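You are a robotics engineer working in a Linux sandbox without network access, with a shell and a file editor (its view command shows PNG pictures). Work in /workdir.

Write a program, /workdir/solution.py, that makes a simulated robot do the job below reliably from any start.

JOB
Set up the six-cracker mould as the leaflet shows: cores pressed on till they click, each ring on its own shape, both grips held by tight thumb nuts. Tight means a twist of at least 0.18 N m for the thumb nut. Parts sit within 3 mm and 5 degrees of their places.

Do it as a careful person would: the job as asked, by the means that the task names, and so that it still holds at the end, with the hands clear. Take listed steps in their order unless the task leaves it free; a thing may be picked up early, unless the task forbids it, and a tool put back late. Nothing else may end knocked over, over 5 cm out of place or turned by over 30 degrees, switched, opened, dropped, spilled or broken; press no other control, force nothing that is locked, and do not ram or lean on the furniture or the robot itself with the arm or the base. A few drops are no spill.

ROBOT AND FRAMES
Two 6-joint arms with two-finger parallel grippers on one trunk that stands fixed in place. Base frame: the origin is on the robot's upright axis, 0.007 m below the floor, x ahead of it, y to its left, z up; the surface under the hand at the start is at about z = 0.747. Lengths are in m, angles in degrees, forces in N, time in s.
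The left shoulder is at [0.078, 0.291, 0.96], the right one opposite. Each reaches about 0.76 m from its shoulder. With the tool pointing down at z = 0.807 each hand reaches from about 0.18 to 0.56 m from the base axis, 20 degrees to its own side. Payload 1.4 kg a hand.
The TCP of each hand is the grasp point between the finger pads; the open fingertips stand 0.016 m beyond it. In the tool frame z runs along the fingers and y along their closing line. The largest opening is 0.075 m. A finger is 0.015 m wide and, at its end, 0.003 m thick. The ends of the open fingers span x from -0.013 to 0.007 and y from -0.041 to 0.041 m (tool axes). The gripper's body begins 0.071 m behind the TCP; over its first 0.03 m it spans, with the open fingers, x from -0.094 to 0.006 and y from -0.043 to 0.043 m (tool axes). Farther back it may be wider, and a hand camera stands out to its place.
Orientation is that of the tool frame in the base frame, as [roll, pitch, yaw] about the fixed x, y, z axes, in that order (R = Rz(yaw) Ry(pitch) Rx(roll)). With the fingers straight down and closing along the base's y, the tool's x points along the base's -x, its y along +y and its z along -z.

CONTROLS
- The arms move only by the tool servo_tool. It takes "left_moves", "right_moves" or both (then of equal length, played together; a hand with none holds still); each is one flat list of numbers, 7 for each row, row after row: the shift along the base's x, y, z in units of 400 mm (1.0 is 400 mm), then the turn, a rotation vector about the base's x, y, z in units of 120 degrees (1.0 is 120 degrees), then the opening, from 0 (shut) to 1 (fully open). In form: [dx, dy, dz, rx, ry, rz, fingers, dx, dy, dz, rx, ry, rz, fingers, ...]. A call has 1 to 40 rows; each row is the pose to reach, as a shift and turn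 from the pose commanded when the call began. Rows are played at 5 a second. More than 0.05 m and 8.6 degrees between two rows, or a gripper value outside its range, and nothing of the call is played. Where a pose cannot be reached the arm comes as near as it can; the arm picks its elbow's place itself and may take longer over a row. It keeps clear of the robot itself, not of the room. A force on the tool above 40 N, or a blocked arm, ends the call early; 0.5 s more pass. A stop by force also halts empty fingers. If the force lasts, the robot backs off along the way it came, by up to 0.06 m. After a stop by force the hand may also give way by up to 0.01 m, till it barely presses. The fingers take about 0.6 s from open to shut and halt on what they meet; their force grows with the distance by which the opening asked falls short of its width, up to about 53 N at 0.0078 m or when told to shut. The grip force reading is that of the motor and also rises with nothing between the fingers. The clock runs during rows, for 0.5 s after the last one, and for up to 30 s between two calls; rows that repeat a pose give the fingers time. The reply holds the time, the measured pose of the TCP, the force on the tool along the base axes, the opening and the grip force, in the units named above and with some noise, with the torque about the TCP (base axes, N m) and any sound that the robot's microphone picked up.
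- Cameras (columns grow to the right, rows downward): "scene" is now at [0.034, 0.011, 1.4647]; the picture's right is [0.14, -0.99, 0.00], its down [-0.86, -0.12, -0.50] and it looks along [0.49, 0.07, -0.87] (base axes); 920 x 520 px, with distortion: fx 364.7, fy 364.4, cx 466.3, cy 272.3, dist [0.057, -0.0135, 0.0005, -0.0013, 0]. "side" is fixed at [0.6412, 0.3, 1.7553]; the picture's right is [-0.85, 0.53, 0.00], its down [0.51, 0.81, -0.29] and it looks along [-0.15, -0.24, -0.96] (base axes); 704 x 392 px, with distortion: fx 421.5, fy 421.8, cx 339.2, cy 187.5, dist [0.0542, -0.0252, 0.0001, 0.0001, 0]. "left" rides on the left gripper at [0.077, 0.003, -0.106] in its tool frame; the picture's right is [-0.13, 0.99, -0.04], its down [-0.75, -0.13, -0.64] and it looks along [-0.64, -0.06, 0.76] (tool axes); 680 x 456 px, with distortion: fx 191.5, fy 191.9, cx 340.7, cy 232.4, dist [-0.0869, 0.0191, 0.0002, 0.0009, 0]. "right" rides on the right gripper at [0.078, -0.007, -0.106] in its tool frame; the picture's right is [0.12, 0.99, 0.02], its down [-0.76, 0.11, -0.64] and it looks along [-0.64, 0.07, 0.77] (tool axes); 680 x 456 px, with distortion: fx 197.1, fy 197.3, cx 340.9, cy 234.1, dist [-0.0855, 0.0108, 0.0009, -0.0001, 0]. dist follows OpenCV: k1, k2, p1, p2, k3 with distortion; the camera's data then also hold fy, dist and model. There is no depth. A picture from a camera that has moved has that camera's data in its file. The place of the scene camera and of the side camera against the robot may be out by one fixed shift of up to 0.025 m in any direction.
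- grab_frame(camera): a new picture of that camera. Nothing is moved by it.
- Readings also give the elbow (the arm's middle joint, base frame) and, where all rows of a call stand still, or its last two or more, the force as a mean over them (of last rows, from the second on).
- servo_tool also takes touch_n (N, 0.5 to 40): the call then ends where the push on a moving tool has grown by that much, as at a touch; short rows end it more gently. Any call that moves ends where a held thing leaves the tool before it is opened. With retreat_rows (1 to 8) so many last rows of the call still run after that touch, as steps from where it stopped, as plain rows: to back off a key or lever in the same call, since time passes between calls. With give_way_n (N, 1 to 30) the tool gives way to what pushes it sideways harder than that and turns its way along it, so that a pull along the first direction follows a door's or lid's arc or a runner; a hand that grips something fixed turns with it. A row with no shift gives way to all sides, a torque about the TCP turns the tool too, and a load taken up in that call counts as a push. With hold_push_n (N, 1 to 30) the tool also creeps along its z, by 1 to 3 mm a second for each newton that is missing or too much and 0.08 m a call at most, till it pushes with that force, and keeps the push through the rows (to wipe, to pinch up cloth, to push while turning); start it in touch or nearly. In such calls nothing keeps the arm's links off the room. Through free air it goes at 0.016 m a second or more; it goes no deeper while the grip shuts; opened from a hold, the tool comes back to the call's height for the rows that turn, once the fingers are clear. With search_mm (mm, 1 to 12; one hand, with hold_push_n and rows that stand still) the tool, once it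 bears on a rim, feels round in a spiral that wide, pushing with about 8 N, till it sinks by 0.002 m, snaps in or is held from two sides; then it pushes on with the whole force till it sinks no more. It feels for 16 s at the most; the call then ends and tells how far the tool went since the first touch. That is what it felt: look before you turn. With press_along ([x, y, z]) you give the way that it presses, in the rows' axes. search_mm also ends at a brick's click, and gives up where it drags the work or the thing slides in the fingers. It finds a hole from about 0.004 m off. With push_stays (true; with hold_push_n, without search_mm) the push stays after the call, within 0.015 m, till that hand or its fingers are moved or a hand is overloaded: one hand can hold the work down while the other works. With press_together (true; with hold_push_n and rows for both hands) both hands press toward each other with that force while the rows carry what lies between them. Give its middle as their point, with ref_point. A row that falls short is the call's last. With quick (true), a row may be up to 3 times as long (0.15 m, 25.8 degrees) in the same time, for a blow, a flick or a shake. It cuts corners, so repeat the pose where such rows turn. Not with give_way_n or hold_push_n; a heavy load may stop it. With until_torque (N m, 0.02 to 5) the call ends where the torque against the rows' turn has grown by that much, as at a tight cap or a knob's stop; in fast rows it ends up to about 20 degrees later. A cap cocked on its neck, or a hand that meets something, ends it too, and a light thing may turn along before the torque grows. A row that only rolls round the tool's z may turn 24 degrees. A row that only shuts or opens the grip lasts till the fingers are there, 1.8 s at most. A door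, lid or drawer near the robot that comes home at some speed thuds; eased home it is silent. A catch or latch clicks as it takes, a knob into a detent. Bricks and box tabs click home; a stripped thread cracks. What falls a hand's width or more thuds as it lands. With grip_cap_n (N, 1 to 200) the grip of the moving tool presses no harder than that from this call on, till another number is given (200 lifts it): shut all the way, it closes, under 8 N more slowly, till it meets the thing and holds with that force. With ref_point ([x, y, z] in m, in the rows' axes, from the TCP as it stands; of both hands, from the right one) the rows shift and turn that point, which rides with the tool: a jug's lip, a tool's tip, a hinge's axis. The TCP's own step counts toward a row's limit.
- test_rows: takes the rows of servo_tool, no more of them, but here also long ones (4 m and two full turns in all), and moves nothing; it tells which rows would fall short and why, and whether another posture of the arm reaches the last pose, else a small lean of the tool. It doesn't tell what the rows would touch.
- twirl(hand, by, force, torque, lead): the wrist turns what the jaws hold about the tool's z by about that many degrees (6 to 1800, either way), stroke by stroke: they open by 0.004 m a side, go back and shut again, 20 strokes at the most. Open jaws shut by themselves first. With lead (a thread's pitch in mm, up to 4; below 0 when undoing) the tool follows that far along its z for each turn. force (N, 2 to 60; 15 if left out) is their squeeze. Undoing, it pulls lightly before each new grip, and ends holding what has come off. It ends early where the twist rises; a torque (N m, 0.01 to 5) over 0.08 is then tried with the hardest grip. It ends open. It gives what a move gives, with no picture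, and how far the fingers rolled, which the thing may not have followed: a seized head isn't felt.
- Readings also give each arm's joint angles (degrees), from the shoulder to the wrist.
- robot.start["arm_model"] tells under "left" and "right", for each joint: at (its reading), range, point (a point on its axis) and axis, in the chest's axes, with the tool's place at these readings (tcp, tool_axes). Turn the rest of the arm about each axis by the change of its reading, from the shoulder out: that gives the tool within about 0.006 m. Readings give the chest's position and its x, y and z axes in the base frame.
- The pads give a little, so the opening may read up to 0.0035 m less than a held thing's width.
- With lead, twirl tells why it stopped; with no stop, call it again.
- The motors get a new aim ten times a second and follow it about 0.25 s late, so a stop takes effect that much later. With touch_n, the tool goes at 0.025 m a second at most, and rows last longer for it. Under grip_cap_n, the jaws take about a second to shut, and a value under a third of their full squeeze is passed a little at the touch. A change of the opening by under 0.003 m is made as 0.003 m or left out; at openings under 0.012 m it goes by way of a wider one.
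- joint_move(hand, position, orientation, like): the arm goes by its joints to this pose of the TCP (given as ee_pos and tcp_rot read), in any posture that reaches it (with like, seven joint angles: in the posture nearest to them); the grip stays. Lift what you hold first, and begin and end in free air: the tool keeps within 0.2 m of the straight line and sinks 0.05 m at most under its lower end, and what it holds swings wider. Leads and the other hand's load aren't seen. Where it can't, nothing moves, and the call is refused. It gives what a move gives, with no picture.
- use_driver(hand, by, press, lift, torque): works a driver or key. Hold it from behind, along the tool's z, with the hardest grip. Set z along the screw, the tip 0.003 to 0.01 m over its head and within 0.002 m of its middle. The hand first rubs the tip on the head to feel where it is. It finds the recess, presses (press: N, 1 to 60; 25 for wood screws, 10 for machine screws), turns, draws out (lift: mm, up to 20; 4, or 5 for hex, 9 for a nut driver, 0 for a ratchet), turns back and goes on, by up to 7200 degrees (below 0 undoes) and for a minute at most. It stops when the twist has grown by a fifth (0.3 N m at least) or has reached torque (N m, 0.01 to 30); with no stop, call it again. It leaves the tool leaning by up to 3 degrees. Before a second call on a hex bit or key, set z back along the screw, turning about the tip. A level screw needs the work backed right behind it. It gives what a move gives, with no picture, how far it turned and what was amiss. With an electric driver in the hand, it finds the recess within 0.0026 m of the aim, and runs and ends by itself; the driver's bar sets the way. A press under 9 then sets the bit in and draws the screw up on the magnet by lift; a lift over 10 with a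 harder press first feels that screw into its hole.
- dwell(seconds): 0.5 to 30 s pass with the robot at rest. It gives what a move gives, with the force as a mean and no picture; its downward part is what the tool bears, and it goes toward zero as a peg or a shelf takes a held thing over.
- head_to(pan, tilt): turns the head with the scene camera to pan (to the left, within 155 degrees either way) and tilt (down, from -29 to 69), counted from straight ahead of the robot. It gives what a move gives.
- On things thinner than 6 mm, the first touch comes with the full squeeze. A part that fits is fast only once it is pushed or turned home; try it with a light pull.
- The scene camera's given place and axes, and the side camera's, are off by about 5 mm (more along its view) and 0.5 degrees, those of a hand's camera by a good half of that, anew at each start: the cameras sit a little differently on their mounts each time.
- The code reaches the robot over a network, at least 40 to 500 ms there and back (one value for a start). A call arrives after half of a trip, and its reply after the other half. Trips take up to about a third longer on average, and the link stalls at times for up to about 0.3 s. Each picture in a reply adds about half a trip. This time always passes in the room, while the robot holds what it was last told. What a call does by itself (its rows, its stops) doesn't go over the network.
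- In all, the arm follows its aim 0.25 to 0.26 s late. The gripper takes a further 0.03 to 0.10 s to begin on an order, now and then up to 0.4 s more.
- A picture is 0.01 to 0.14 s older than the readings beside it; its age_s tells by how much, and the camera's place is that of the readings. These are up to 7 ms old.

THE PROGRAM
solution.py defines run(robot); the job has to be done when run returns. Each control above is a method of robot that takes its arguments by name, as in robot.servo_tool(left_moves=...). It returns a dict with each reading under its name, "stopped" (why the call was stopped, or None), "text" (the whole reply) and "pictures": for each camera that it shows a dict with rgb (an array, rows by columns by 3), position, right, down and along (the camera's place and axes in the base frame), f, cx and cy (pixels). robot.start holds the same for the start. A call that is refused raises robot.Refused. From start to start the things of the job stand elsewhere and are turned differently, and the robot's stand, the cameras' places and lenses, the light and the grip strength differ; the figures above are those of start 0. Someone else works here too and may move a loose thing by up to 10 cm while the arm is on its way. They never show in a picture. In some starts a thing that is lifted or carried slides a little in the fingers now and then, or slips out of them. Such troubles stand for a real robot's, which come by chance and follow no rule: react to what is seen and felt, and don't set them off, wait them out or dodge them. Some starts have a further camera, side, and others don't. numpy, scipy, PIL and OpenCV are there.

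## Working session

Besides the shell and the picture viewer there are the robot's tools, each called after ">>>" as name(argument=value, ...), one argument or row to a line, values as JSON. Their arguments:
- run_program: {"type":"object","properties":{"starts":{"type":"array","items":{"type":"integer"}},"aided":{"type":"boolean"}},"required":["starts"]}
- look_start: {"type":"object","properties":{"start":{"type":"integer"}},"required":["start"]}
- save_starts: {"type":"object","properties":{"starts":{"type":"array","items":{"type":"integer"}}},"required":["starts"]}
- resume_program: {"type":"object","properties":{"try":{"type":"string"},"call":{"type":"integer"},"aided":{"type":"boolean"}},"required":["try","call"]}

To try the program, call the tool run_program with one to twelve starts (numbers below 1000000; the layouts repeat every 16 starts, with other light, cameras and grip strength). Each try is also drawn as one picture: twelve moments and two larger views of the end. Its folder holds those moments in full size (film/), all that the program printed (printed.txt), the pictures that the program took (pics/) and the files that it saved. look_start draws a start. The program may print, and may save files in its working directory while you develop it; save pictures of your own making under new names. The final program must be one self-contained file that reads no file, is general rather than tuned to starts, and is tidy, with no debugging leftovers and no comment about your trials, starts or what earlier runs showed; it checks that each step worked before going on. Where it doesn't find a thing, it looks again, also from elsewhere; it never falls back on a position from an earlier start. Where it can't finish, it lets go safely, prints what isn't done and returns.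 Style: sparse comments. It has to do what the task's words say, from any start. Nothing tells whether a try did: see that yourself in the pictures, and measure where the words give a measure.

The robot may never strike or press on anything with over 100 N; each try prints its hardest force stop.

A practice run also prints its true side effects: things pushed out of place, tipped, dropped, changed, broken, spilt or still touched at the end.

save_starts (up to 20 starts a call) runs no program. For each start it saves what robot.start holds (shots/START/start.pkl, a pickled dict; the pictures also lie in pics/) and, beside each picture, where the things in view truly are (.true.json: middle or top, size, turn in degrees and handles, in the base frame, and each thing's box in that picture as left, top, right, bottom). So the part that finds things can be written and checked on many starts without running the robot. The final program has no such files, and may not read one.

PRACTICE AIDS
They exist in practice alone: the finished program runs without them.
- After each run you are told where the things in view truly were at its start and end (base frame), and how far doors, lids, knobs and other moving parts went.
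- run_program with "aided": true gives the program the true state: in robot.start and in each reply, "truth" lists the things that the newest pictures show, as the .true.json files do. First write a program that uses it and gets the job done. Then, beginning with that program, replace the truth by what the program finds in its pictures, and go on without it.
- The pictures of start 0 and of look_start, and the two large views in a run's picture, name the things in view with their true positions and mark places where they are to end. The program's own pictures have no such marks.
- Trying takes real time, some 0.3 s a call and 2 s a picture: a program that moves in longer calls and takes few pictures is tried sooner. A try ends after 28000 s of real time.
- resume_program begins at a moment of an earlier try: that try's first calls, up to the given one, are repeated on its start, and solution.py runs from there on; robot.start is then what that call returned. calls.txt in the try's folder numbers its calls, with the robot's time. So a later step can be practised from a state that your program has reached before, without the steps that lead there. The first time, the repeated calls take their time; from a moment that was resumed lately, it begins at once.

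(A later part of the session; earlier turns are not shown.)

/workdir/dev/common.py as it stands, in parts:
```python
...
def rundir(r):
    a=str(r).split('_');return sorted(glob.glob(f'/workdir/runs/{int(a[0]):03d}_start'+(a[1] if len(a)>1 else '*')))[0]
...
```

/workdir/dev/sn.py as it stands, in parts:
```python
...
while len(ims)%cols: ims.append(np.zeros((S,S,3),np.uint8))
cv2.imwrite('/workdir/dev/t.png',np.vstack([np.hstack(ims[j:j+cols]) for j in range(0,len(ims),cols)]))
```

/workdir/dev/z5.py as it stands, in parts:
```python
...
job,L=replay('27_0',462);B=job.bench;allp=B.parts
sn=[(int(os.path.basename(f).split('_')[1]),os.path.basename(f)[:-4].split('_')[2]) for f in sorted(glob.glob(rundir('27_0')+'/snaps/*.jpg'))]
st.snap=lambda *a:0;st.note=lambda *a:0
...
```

```bash
cd /workdir && cat > dev/nt.sh <<'EOF'
#!/bin/bash
# nt.sh RUN_START pattern : compact notes
d=$(printf "/workdir/runs/%03d_start%s" ${1%_*} ${1#*_}); echo "== $1"
grep -E "$2" $d/notes.txt | sed -E "s/ aimed.*drift/ dr/; s/ motor.*//; s/\[ +/[/g; s/  +/ /g; s/'//g; s/([0-9]{3})\.[0-9]?/\1/g" | cut -c1-${3:-150}
EOF
chmod +x dev/nt.sh; for s in 16 20 29 19; do dev/nt.sh 29_$s "MOVE.*(grip|nut)|peck.*(grip|nut)|confirm.*(grip|nut)|TROUBLE|twists|tighten |^k " | sed -E 's/ dr \[.*//' | awk '/peck/{printf "%s;", substr($0,6); next}{print "\n" $0}' | grep -v '^$' | cut -c1-900; done
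```

```text
== 29_16
k 0.964 draw 0.000
TROUBLE 179 a yellow is not where it was seen [advance, deliver, take, locate]
TROUBLE 221 the near left yellow ring does not go on [advance, deliver, put_in, insert]
MOVE 261 grip [422 153 768] tilt 0 cost 0.2 (right, 30, 62, right grip, [496, -112, 794], -12, 30)
 274 grip [0.6 0. 0.9];
 confirm right grip [0.2 0.1 -0.4] tilt 0.7 merit 0.80
MOVE 281 grip [362 -28.6 768] tilt 0 cost 0.2 (left, 20, -94, left grip, [556, 161, 794], -12, 20)
 294 grip [-0.3 -0.4 -0.3];
 confirm left grip [-0.1 -0.5 -0.9] tilt 0.2 merit 0.76
MOVE 301 nut [319 261 757 ] tilt 0 cost 0.3 (left, 15, -13, left nut, [557, 161, 816], -12, 15)
 317 nut [0.8 0.3 1.2]; 320 nut [-3.3 0.7 5.8]; 323 nut [-3.1 0.6 5.6]; 326 nut [-3.2 0.7 5.8]; 329 nut [0.9 0.6 11.2]; 332 nut [1.6 0.3 0.5];
 confirm left nut [0.1 0.1 1.9] tilt 0.7 merit 0.73
tighten left nut left 10.0 [61. -93.]
 twists [0.04 0.09 0.02 0.05 0.08 0.08 0.07 0.04 0.05 0.06 0.08 0.08 0.06 0.08 0.08 0.07 0.04 0.08 0.09 0.09 -0.02 0.04 -0.01 0.09] []
 twists [0.09 0.06 0.06 0.06 0.07 0.05 0.03 0.07 0.1 0.07 0.06 0.08 0.09 0.1 0.04 0.05 0.12 0.06 0.07 0.08 0.05 0.11 0.07 0.05] []
== 29_20
k 0.990 draw 0.000
MOVE 59 grip [406 152 772 ] tilt 0 cost 0.1 (right, 25, 41, right grip, [497, -103, 798], -13, 24)
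 72 grip [0. -0.7 18.1]; 75 grip [-0.1 -0.8 18.3]; 78 grip [-0.2 -0.4 18.3]; 81 grip [0.3 -0.8 18.4]; 84 grip [-0.2 -0.6 18.3]; 87 grip [-0.1 -0.4 -0.9];
 confirm right grip [0. -0.4 -1.5] tilt 0.7 merit 0.83
MOVE 94 grip [383 -38.8 772 ] tilt 0 cost 0.2 (left, 20, -107, left grip, [563, 178, 798], -12, 20)
 107 grip [-0.1 0.6 18.3]; 110 grip [-0. 0.1 18.1]; 113 grip [-1.5 -0.1 29. ]; 116 grip [-0. -0. 18.]; 119 grip [-2.7 -1.3 28.9]; 122 grip [-0. 0.5 18. ]; 125 grip [0.9 0.1 -1.3];
 confirm left grip [0.1 0.3 -1.4] tilt 0.5 merit 0.79
MOVE 132 nut [397 315 769] tilt 0 cost 0.0 (left, 20, 0, left nut, [563, 177, 821], -12, 20)
 148 nut [0.5 2.1 5. ]; 151 nut [-0. 1.6 5.9]; 154 nut [-0.1 -0. -0.2];
 confirm left nut [-0. -0.1 0.2] tilt 0.6 merit 0.79
tighten left nut left 10.0 [63. -91.]
 twists [0.05 0.08 0.09 0.1 -0.02 0.07 0.09 0.05 0.07 0.07 0.06 0.05 0.1 0.09 0.01 0.08 0.1 0.08 0.07 0.09 0.07 0.04 0.06 0.08] []
 twists [0.07 0.09 0.12 0.12 0.07 0.07 0.12 0.09 0.09 0.07 0.06 0.07 0.07 0.1 0.02 0.1 0.08 0.07 0.08 0.05 0.08 0.06 0.07 0.08] []
 twists [0.37] []
 confirm left nut [-0.3 0. -4. ] tilt 0.9 merit 0.80
MOVE 297 nut [277 -99.4 769] tilt 0 cost 0.0 (right, 15, 44, right nut, [499, -104, 821], 17, 14)
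 313 nut [-2. 3. 1.1]; 316 nut [-1.2 1.7 5.9]; 319 nut [0.3 0.3 -0.1];
 confirm right nut [-0.1 0.3 0.8] tilt 0.6 merit 0.85
tighten right nut right 10.0 [101 -53.]
== 29_29
k 1.042 draw 0.000
MOVE 60 grip [404 -332 770 ] tilt 0 cost 0.3 (right, 20, -93, right grip, [532, -416, 797], -5, 20)
 73 grip [-1.7 -0. 30.7]; 76 grip [-1.2 0.3 30.7]; 79 grip [-0.3 0.4 19.3]; 82 grip [-0.1 0.6 -1.4];
 confirm right grip [-0.3 0.5 -1.2] tilt 1.0 merit 0.89
MOVE 89 grip [427 -172 770 ] tilt 0 cost 0.3 (right, 20, -268, left grip, [559, -113, 797], -5, 20)
 102 grip [-0.3 0.2 19.3]; 105 grip [-0.4 -0.9 19.1]; 108 grip [-2.4 0.5 30.6]; 111 grip [-0.1 -1.2 19.2]; 114 grip [-0.3 -0.9 19.2]; 117 grip [-0.2 -0.7 19.2]; 120 grip [3.3 0.8 30.7]; 123 grip [-1.3 1.2 30.5];
TROUBLE 123 the left grip does not go on [advance, deliver, put_in, insert]
MOVE 140 grip [399 -220 770 ] tilt 0 cost 0.5 (right, 30, -269, left grip, [558, -113, 797], -5, 30)
 153 grip [0. -1. -1.4];
 confirm left grip [0.1 -0.8 -1.8] tilt 0.2 merit 0.89
MOVE 160 nut [330 -452 767] tilt 0 cost 0.0 (right, 20, -41, left nut, [559, -114, 820], 24, 20)
 173 nut [-0.3 3.3 5.8]; 176 nut [-2. 0.5 6.4]; 179 nut [1.1 -0. 0.4];
 confirm left nut [-0.2 0.3 2.1] tilt 1.9 merit 0.75
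tighten left nut right 25.0 [97. -57.]
TROUBLE 188 a pose is out of reach [advance, tighten, land, solve]
tighten left nut right 25.0 [97. -57.]
TROUBLE 195 a pose is out of reach [advance, tighten, land, solve]
tighten left nut right 25.0 [97. -57.]
TROUBLE 202 a pose is out of reach [advance, tighten, land, solve]
tighten left nut right 25.0 [97. -57.]
TROUBLE 209 a pose is out of reach [advance, tighten, land, solve]
tighten left nut right 25.0 [97. -57.]
TROUBLE 216 a pose is out of reach [advance, tighten, land, solve]
tighten left nut right 25.0 [97. -57.]
TROUBLE 223 a pose is out of reach [advance, tighten, land, solve]
tighten left nut right 25.0 [97. -57.]
TROUBLE 230 a pose is out of reach [advance, tighten, land, solve]
tighten left nut right 25.0 [97. -57.]
TROUBLE 237 a pose is out of reach [advance, tighten, land, solve]
== 29_19
k 0.924 draw 0.000
TROUBLE 127 the fingers did not close on a green [advance, deliver, take]
MOVE 201 grip [425 113 765] tilt 0 cost 0.2 (right, 30, 75, right grip, [603, -79.3, 790], 7, 30)
 214 grip [-0.3 -0.5 -0.1];
 confirm right grip [0.2 -0.2 -0.4] tilt 0.6 merit 0.85
MOVE 221 grip [458 -30.1 765] tilt 0 cost 0.1 (left, 20, -86, left grip, [572, 188, 790], 6, 20)
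 234 grip [-1.1 0.9 18.8]; 237 grip [-1. 0.6 18.7]; 240 grip [-0.5 0.9 0.3];
 confirm left grip [-0.1 0.5 -0.4] tilt 0.3 merit 0.77
MOVE 247 nut [382 252 763 ] tilt 0 cost 0.0 (left, 20, 12, left nut, [571, 189, 812], -8, 20)
 260 nut [0.4 -0.4 1.2]; 263 nut [-0.5 -0.5 10.6]; 266 nut [-2.6 -1.9 5.4]; 269 nut [0.9 1.5 5.8]; 272 nut [1.3 1.5 5.6]; 275 nut [1.2 -0.4 0.6];
 confirm left nut [-0.1 -0.4 1.7] tilt 1.3 merit 0.65
tighten left nut left 15.0 [65. -89.]
 twists [0.33 0.35 0.4 ] []
 confirm left nut [-0.3 -0.1 -3.2] tilt 0.7 merit 0.68
MOVE 367 nut [420 -162 763 ] tilt 0 cost 0.2 (right, 30, -16, right nut, [603, -80.0, 811], 21, 29)
 383 nut [-4.9 6.3 -1. ]; 386 nut [0.2 2.9 8.2]; 389 nut [4.2 3. 5.1]; 392 nut [0.4 3.4 5.6];
```

```bash
cd /workdir && dev/nt.sh 29_19 "^  grip|stroke|twists|tighten " 130 | head -60; dev/nt.sh 29_16 "stroke|twists|tighten " 100| tail -32
```

```text
== 29_19
tighten left nut left 15.0 [65. -89.]
 grip 286 [0.8 -1.4 -3. ] 23.1 twist -0.04
 stroke 287 154 [0.1 -3.9 -4.1] twist 0.1 None
 grip 291 [0.2 -2. -4.7] 23.1 twist 0.0
 stroke 292 301 [-0.4 -1.6 -5.6] twist 0.08 None
 grip 296 [0.1 -0.8 -1.4] 22.8 twist 0.06
 stroke 297 448 [-0.1 -2. -2.9] twist 0.02 None
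 grip 301 [-0.3 -2.2 -4.7] 22.5 twist 0.02
 stroke 302 595 [-0.2 -1.5 -5.7] twist 0.08 None
 grip 306 [-0.3 -1.7 -4.6] 22.5 twist -0.03
 stroke 307 749 [-0.1 -2. -5.2] twist 0.03 None
 grip 311 [-0.7 -1.4 -5. ] 22.8 twist -0.01
 stroke 312 903 [0.7 -1.9 -5. ] twist 0.11 None
 grip 316 [-0.5 -3.2 -3.4] 22.5 twist -0.07
 stroke 317 1057 [-0. -1.7 -4.4] twist 0.05 None
 grip 321 [-0.5 -1.6 -1.1] 22.8 twist 0.03
 stroke 322 1211 [0.6 -2.6 -2.2] twist 0.05 None
 grip 326 [-0. -2.8 -1.7] 22.8 twist -0.04
 stroke 327 1365 [0.1 -2.2 -3.3] twist 0.06 None
 grip 331 [0.2 -2. -1.8] 22.8 twist -0.05
 stroke 332 1519 [-0.5 -1.5 -3.6] twist 0.08 None
 grip 336 [0.5 -3. -3.6] 22.8 twist -0.04
 stroke 337 1673 [0.4 -2.9 -5. ] twist 0.04 None
 grip 341 [0.4 -2.2 -1.1] 22.8 twist -0.01
 stroke 342 1820 [0.1 -1.7 -2.3] twist 0.07 None
 grip 346 [-0.2 -2.1 -3. ] 22.8 twist 0.02
 stroke 347 1974 [1.2 -3.1 -3.6] twist 0.03 None
 grip 351 [0.9 -2.8 -3.4] 22.8 twist 0.0
 stroke 352 2051 [-1.8 1.5 -4.7] twist -0.05 stopped in row 14 (left hand): the torque grew by the amount asked; the commanded pos
 twists [0.33 0.35 0.4 ] []
== 29_16
tighten left nut left 10.0 [61. -93.]
 stroke 344 147 [-0.6 -3.2 -3.5] twist 0.06 None
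 stroke 349 294 [0.1 -1.5 1.3] twist 0.04 None
 stroke 354 441 [-0.8 0.3 -4.5] twist 0.11 None
 stroke 359 532 [-1. -1. -4.2] twist -0.04 stopped in row 15 (left hand): the torque grew by the amo
 twists [0.04 0.09 0.02 0.05 0.08 0.08 0.07 0.04 0.05 0.06 0.08 0.08 0.06 0.08 0.08 0.07 0.04 0.08 0
 stroke 393 679 [0.2 0.7 -2.9] twist 0.08 None
 stroke 398 819 [-0.3 0.5 -4.2] twist -0.03 stopped in row 22 (left hand): the torque grew by the am
 twists [0.09 0.06 0.06 0.06 0.07 0.05 0.03 0.07 0.1 0.07 0.06 0.08 0.09 0.1 0.04 0.05 0.12 0.06 0.0
 stroke 432 966 [-0.5 -0.1 -1.2] twist 0.11 None
 stroke 437 1113 [-0.5 -0.3 -1.1] twist 0.08 None
 stroke 442 1232 [-1.4 0.4 -4.2] twist -0.08 stopped in row 20 (left hand): the torque grew by the a
```

```bash
cd /workdir && dev/nt.sh 29_18 "MOVE|TROUBLE|landed|STATE|audit" | head -42; dev/nt.sh 29_21 "MOVE|TROUBLE|^k|STATE|audit" | head -24; dev/nt.sh 29_19 . | grep -B7 "TROUBLE 127"; dev/nt.sh 29_16 . | grep -A44 "MOVE 175" | grep -v align | cut -c1-110
```

```text
== 29_18
audit 46 MISSED green [0.206, 0.571, 0.756] t0; MISSED nut [0.167, 0.471, 0.753] t0; EXTRA nut [0.451 -0.025 0.746]; EXTRA green [0.198 0.592 0.749]
STATE 47 0 0 0 0
MOVE 47 green [197 591 748] tilt 0 cost inf False
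MOVE 47 pink [302 611 758] tilt 0 cost 0.2 (left, 20, -6, far middle pink ring, [505, 468, 785], 38, 20)
 landed [-0.3 -1.8 -5. ] opening 69.8
 landed [-0.7 0.4 0.6] opening 69.8
audit 69 MISSED green [0.206, 0.571, 0.756] t0; MISSED nut [0.167, 0.471, 0.753] t0; EXTRA nut [0.469 -0.049 0.746]; EXTRA green [0.198 0.593 0.749]
STATE 70 0 1 0 0
MOVE 70 green [197 593 748] tilt 0 cost inf False
MOVE 70 pink [503 179 758] tilt 0 cost 0.0 (left, 20, -18, near middle pink ring, [439, 415, 785], 38, 20)
 landed [-0.9 -0.9 2.4] opening 75.0
audit 89 MISSED green [0.206, 0.571, 0.756] t0; MISSED nut [0.167, 0.471, 0.753] t0; EXTRA nut [0.45 -0.025 0.746]; EXTRA green [0.198 0.593 0.749]
STATE 90 0 2 0 0
MOVE 90 green [197 593 748] tilt 0 cost inf False
MOVE 90 yellow [383 663 758] tilt 3 cost 0.6 (left, 5, -8, near left yellow ring, [390, 480, 786], 38, 4)
TROUBLE 92 a yellow is not where it was seen [advance, deliver, take, locate]
audit 96 MISSED green [0.206, 0.571, 0.756] t0; MISSED nut [0.167, 0.471, 0.753] t0; EXTRA nut [0.45 -0.025 0.746]; EXTRA green [0.198 0.593 0.749]
STATE 97 0 2 0 0
MOVE 97 green [197 593 748] tilt 0 cost inf False
MOVE 97 yellow [323 604 758] tilt 0 cost 0.1 (left, 25, 58, far right yellow ring, [555, 405, 785], -6, 25)
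 landed [-0.7 -1.2 -1.4] opening 75.0
audit 116 MISSED green [0.206, 0.571, 0.756] t0; MISSED nut [0.167, 0.471, 0.753] t0; EXTRA nut [0.45 -0.025 0.746]; EXTRA green [0.198 0.593 0.749]
STATE 117 0 3 0 0
MOVE 117 green [197 593 748] tilt 0 cost inf False
MOVE 117 yellow [606 210 758] tilt 0 cost 0.0 (left, 25, -6, near left yellow ring, [387, 479, 785], 23, 25)
 landed [-0.7 -0.1 3.6] opening 75.0
 landed [-0.2 -0.4 1.5] opening 75.0
audit 142 MISSED green [0.206, 0.571, 0.756] t0; MISSED nut [0.167, 0.471, 0.753] t0; EXTRA nut [0.45 -0.025 0.746]; EXTRA green [0.198 0.593 0.749]
STATE 143 0 4 0 0
MOVE 143 green [197 593 748] tilt 0 cost inf False
MOVE 143 green [686 302 758] tilt 0 cost 0.8 (left, 45, 32, far left green ring, [451, 530, 784], 38, 45)
 landed [-1.3 0.1 2. ] opening 74.7
audit 162 MISSED green [0.206, 0.571, 0.756] t0; MISSED nut [0.167, 0.471, 0.753] t0; EXTRA nut [0.45 -0.025 0.746]; EXTRA green [0.198 0.593 0.749]
STATE 163 0 5 0 0
MOVE 163 green [197 593 748] tilt 0 cost inf False
MOVE 169 core [201 392 759] tilt 90 cost inf False
MOVE 169 grip [319 408 758] tilt 0 cost 1.8 (left, 20, -52, None, [305, 399, 769], -240, 20)
 landed [-0.3 14.3 18. ] opening 57.9
 landed [-0.4 12.8 16.9] opening 57.9
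 landed [0.2 14.4 18.3] opening 57.9
TROUBLE 180 the hand does not get to a grip [advance, deliver, take]
== 29_21
k 1.007 draw 0.110
STATE 59 0 0 0 0
MOVE 59 grip [539 169 762 ] tilt 0 cost 0.8 (left, 40, 60, left grip, [690, 218, 787], 1, 40)
STATE 79 0 0 1 0
MOVE 79 nut [503 -95.8 759] tilt 0 cost 1.6 (right, 20, 29, None, [497, -142, 770], 0, 20)
STATE 96 0 0 1 0
MOVE 100 core [448 198 763 ] tilt 90 cost 2.5 (left, -30, -100, None, [574, -121, 773], -30, 50)
audit 119 MISSED core [0.46, -0.01, 0.761] t90; EXTRA core [0.462 0.114 0.752]
STATE 120 0 0 1 0
MOVE 124 core [459 112 763] tilt 90 cost 4.1 (right, 50, 12, None, [464, -186, 773], -225, 40)
STATE 142 0 0 1 0
MOVE 146 core [488 -55.5 761] tilt 90 cost 2.7 (right, 55, 36, None, [514, -185, 774], -240, 30)
STATE 166 0 0 1 0
MOVE 170 core [452 43.5 767] tilt 0 cost 2.5 (right, 20, 58, None, [545, -141, 775], 15, 20)
STATE 188 0 0 1 0
MOVE 194 core [467 1.3 763] tilt 90 cost 3.5 (right, 45, 87, None, [463, -154, 773], -225, 40)
STATE 212 0 0 1 0
TROUBLE 212 there is no room to take the plate [advance, draw_plate, slide_plate]
STATE 216 0 0 1 0
TROUBLE 216 there is no room to take the plate [advance, draw_plate, slide_plate]
STATE 220 0 0 1 0
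TROUBLE 220 there is no room to take the plate [advance, draw_plate, slide_plate]
STATE 224 0 0 1 0
plate [0.1 0.1 0. 0. 0. 0.2] 0.58
STATE 122 0 3 0 0
MOVE 122 green [562 -179 765] tilt 0 cost 0.2 (right, 30, 14, near right green ring, [559, -21.5, 790], 7, 30)
 align 2 [-1.5 -1.5 0. ]
 locate green [0.3 0.2 -0.4] tilt 0 merit 0.92
 locate green [1.2 0.5 -1.4] tilt 0 merit 0.50
 landed [-2.2 0.1 1. ] opening 68.0
TROUBLE 127 the fingers did not close on a green [advance, deliver, take]
```

```bash
cd /workdir && cat > dev/ms.py <<'EOF'
# ms.py cols RUN:n[:label] ... -> dev/t.png   (n may be lo-hi)
from common import *
import sys
cols=int(sys.argv[1]);ims=[]
for a in sys.argv[2:]:
    r,n,*l=a.split(':');lo,hi=(n.split('-')*2)[:2] if '-' not in n else n.split('-')
    for f in sorted(glob.glob(rundir(r)+'/snaps/*.jpg')):
        _,m,lab=os.path.basename(f)[:-4].split('_')
        if int(lo)<=int(m)<=int(hi) and (lab in l[0].split(',') if l else lab not in('plate','survey')):
            im=cv2.imread(f);cv2.putText(im,r,(3,im.shape[0]-5),0,.45,(0,255,255));ims.append(im)
ims=ims[:42];S=min(max(i.shape[0] for i in ims),1500//min(cols,len(ims)));ims=[cv2.resize(i,(S,S),interpolation=cv2.INTER_AREA) for i in ims];cols=min(cols,len(ims))
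while len(ims)%cols: ims.append(np.zeros((S,S,3),np.uint8))
cv2.imwrite('/workdir/dev/t.png',np.vstack([np.hstack(ims[j:j+cols]) for j in range(0,len(ims),cols)]))
EOF
python3 dev/ms.py 7 29_0:603-614 29_16:317-320 29_20:299-319 29_19:369-389 29_19:123-127 29_16:177-179 29_0:263-265 29_13:477-480 29_0:515
```

```text
(no output)
```

View /workdir/dev/t.png

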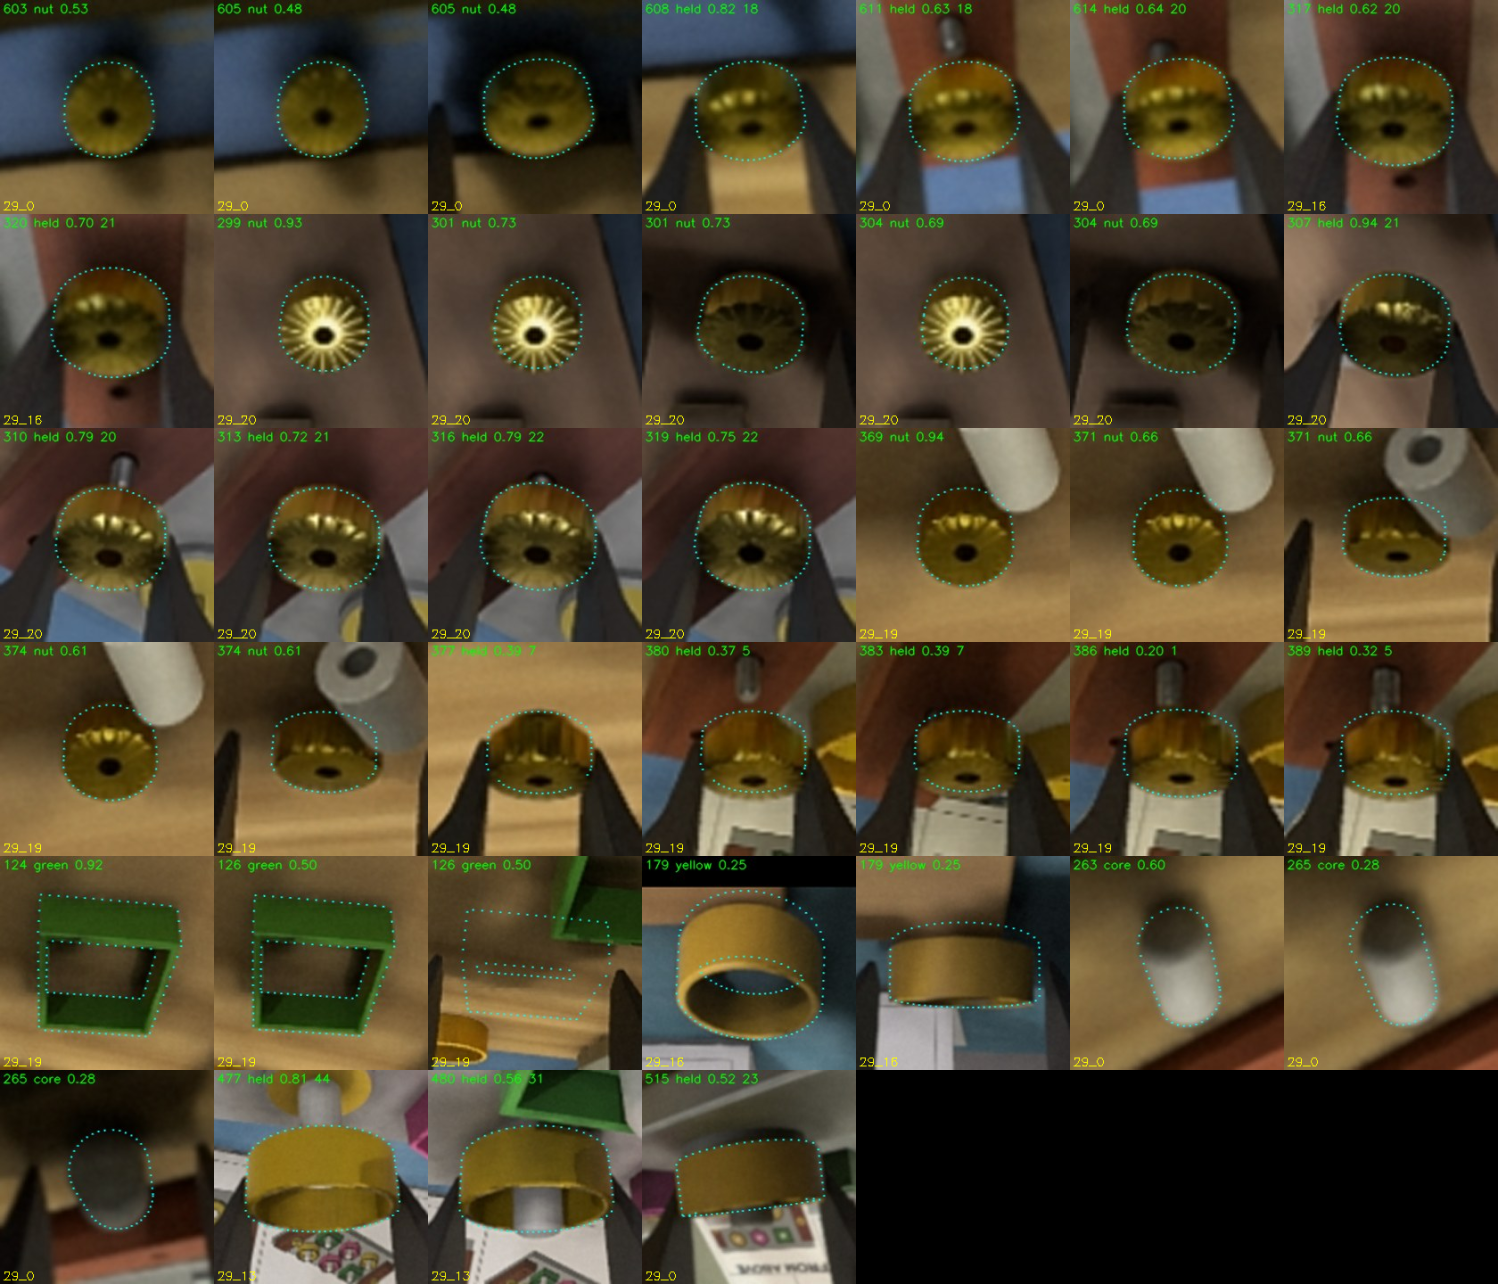

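```bash
cd /workdir && wc -l dev/src/*.py && ls runs | tail -20
```

```text
   150 dev/src/a_geometry.py
   327 dev/src/b_vision.py
   160 dev/src/c_parts.py
   224 dev/src/d_arm.py
    77 dev/src/e_calib.py
   273 dev/src/f_bench.py
   186 dev/src/g_plan.py
   184 dev/src/h_cell.py
   300 dev/src/i_handling.py
   112 dev/src/j_job.py
  1993 total
017_start0
018_start0
019_start0
020_start0
021_start21
022_start21
023_start21
024_start21
025_start21
026_start0
027_start0
028_start0
029_start0
029_start13
029_start16
029_start18
029_start19
029_start20
029_start21
029_start29
```

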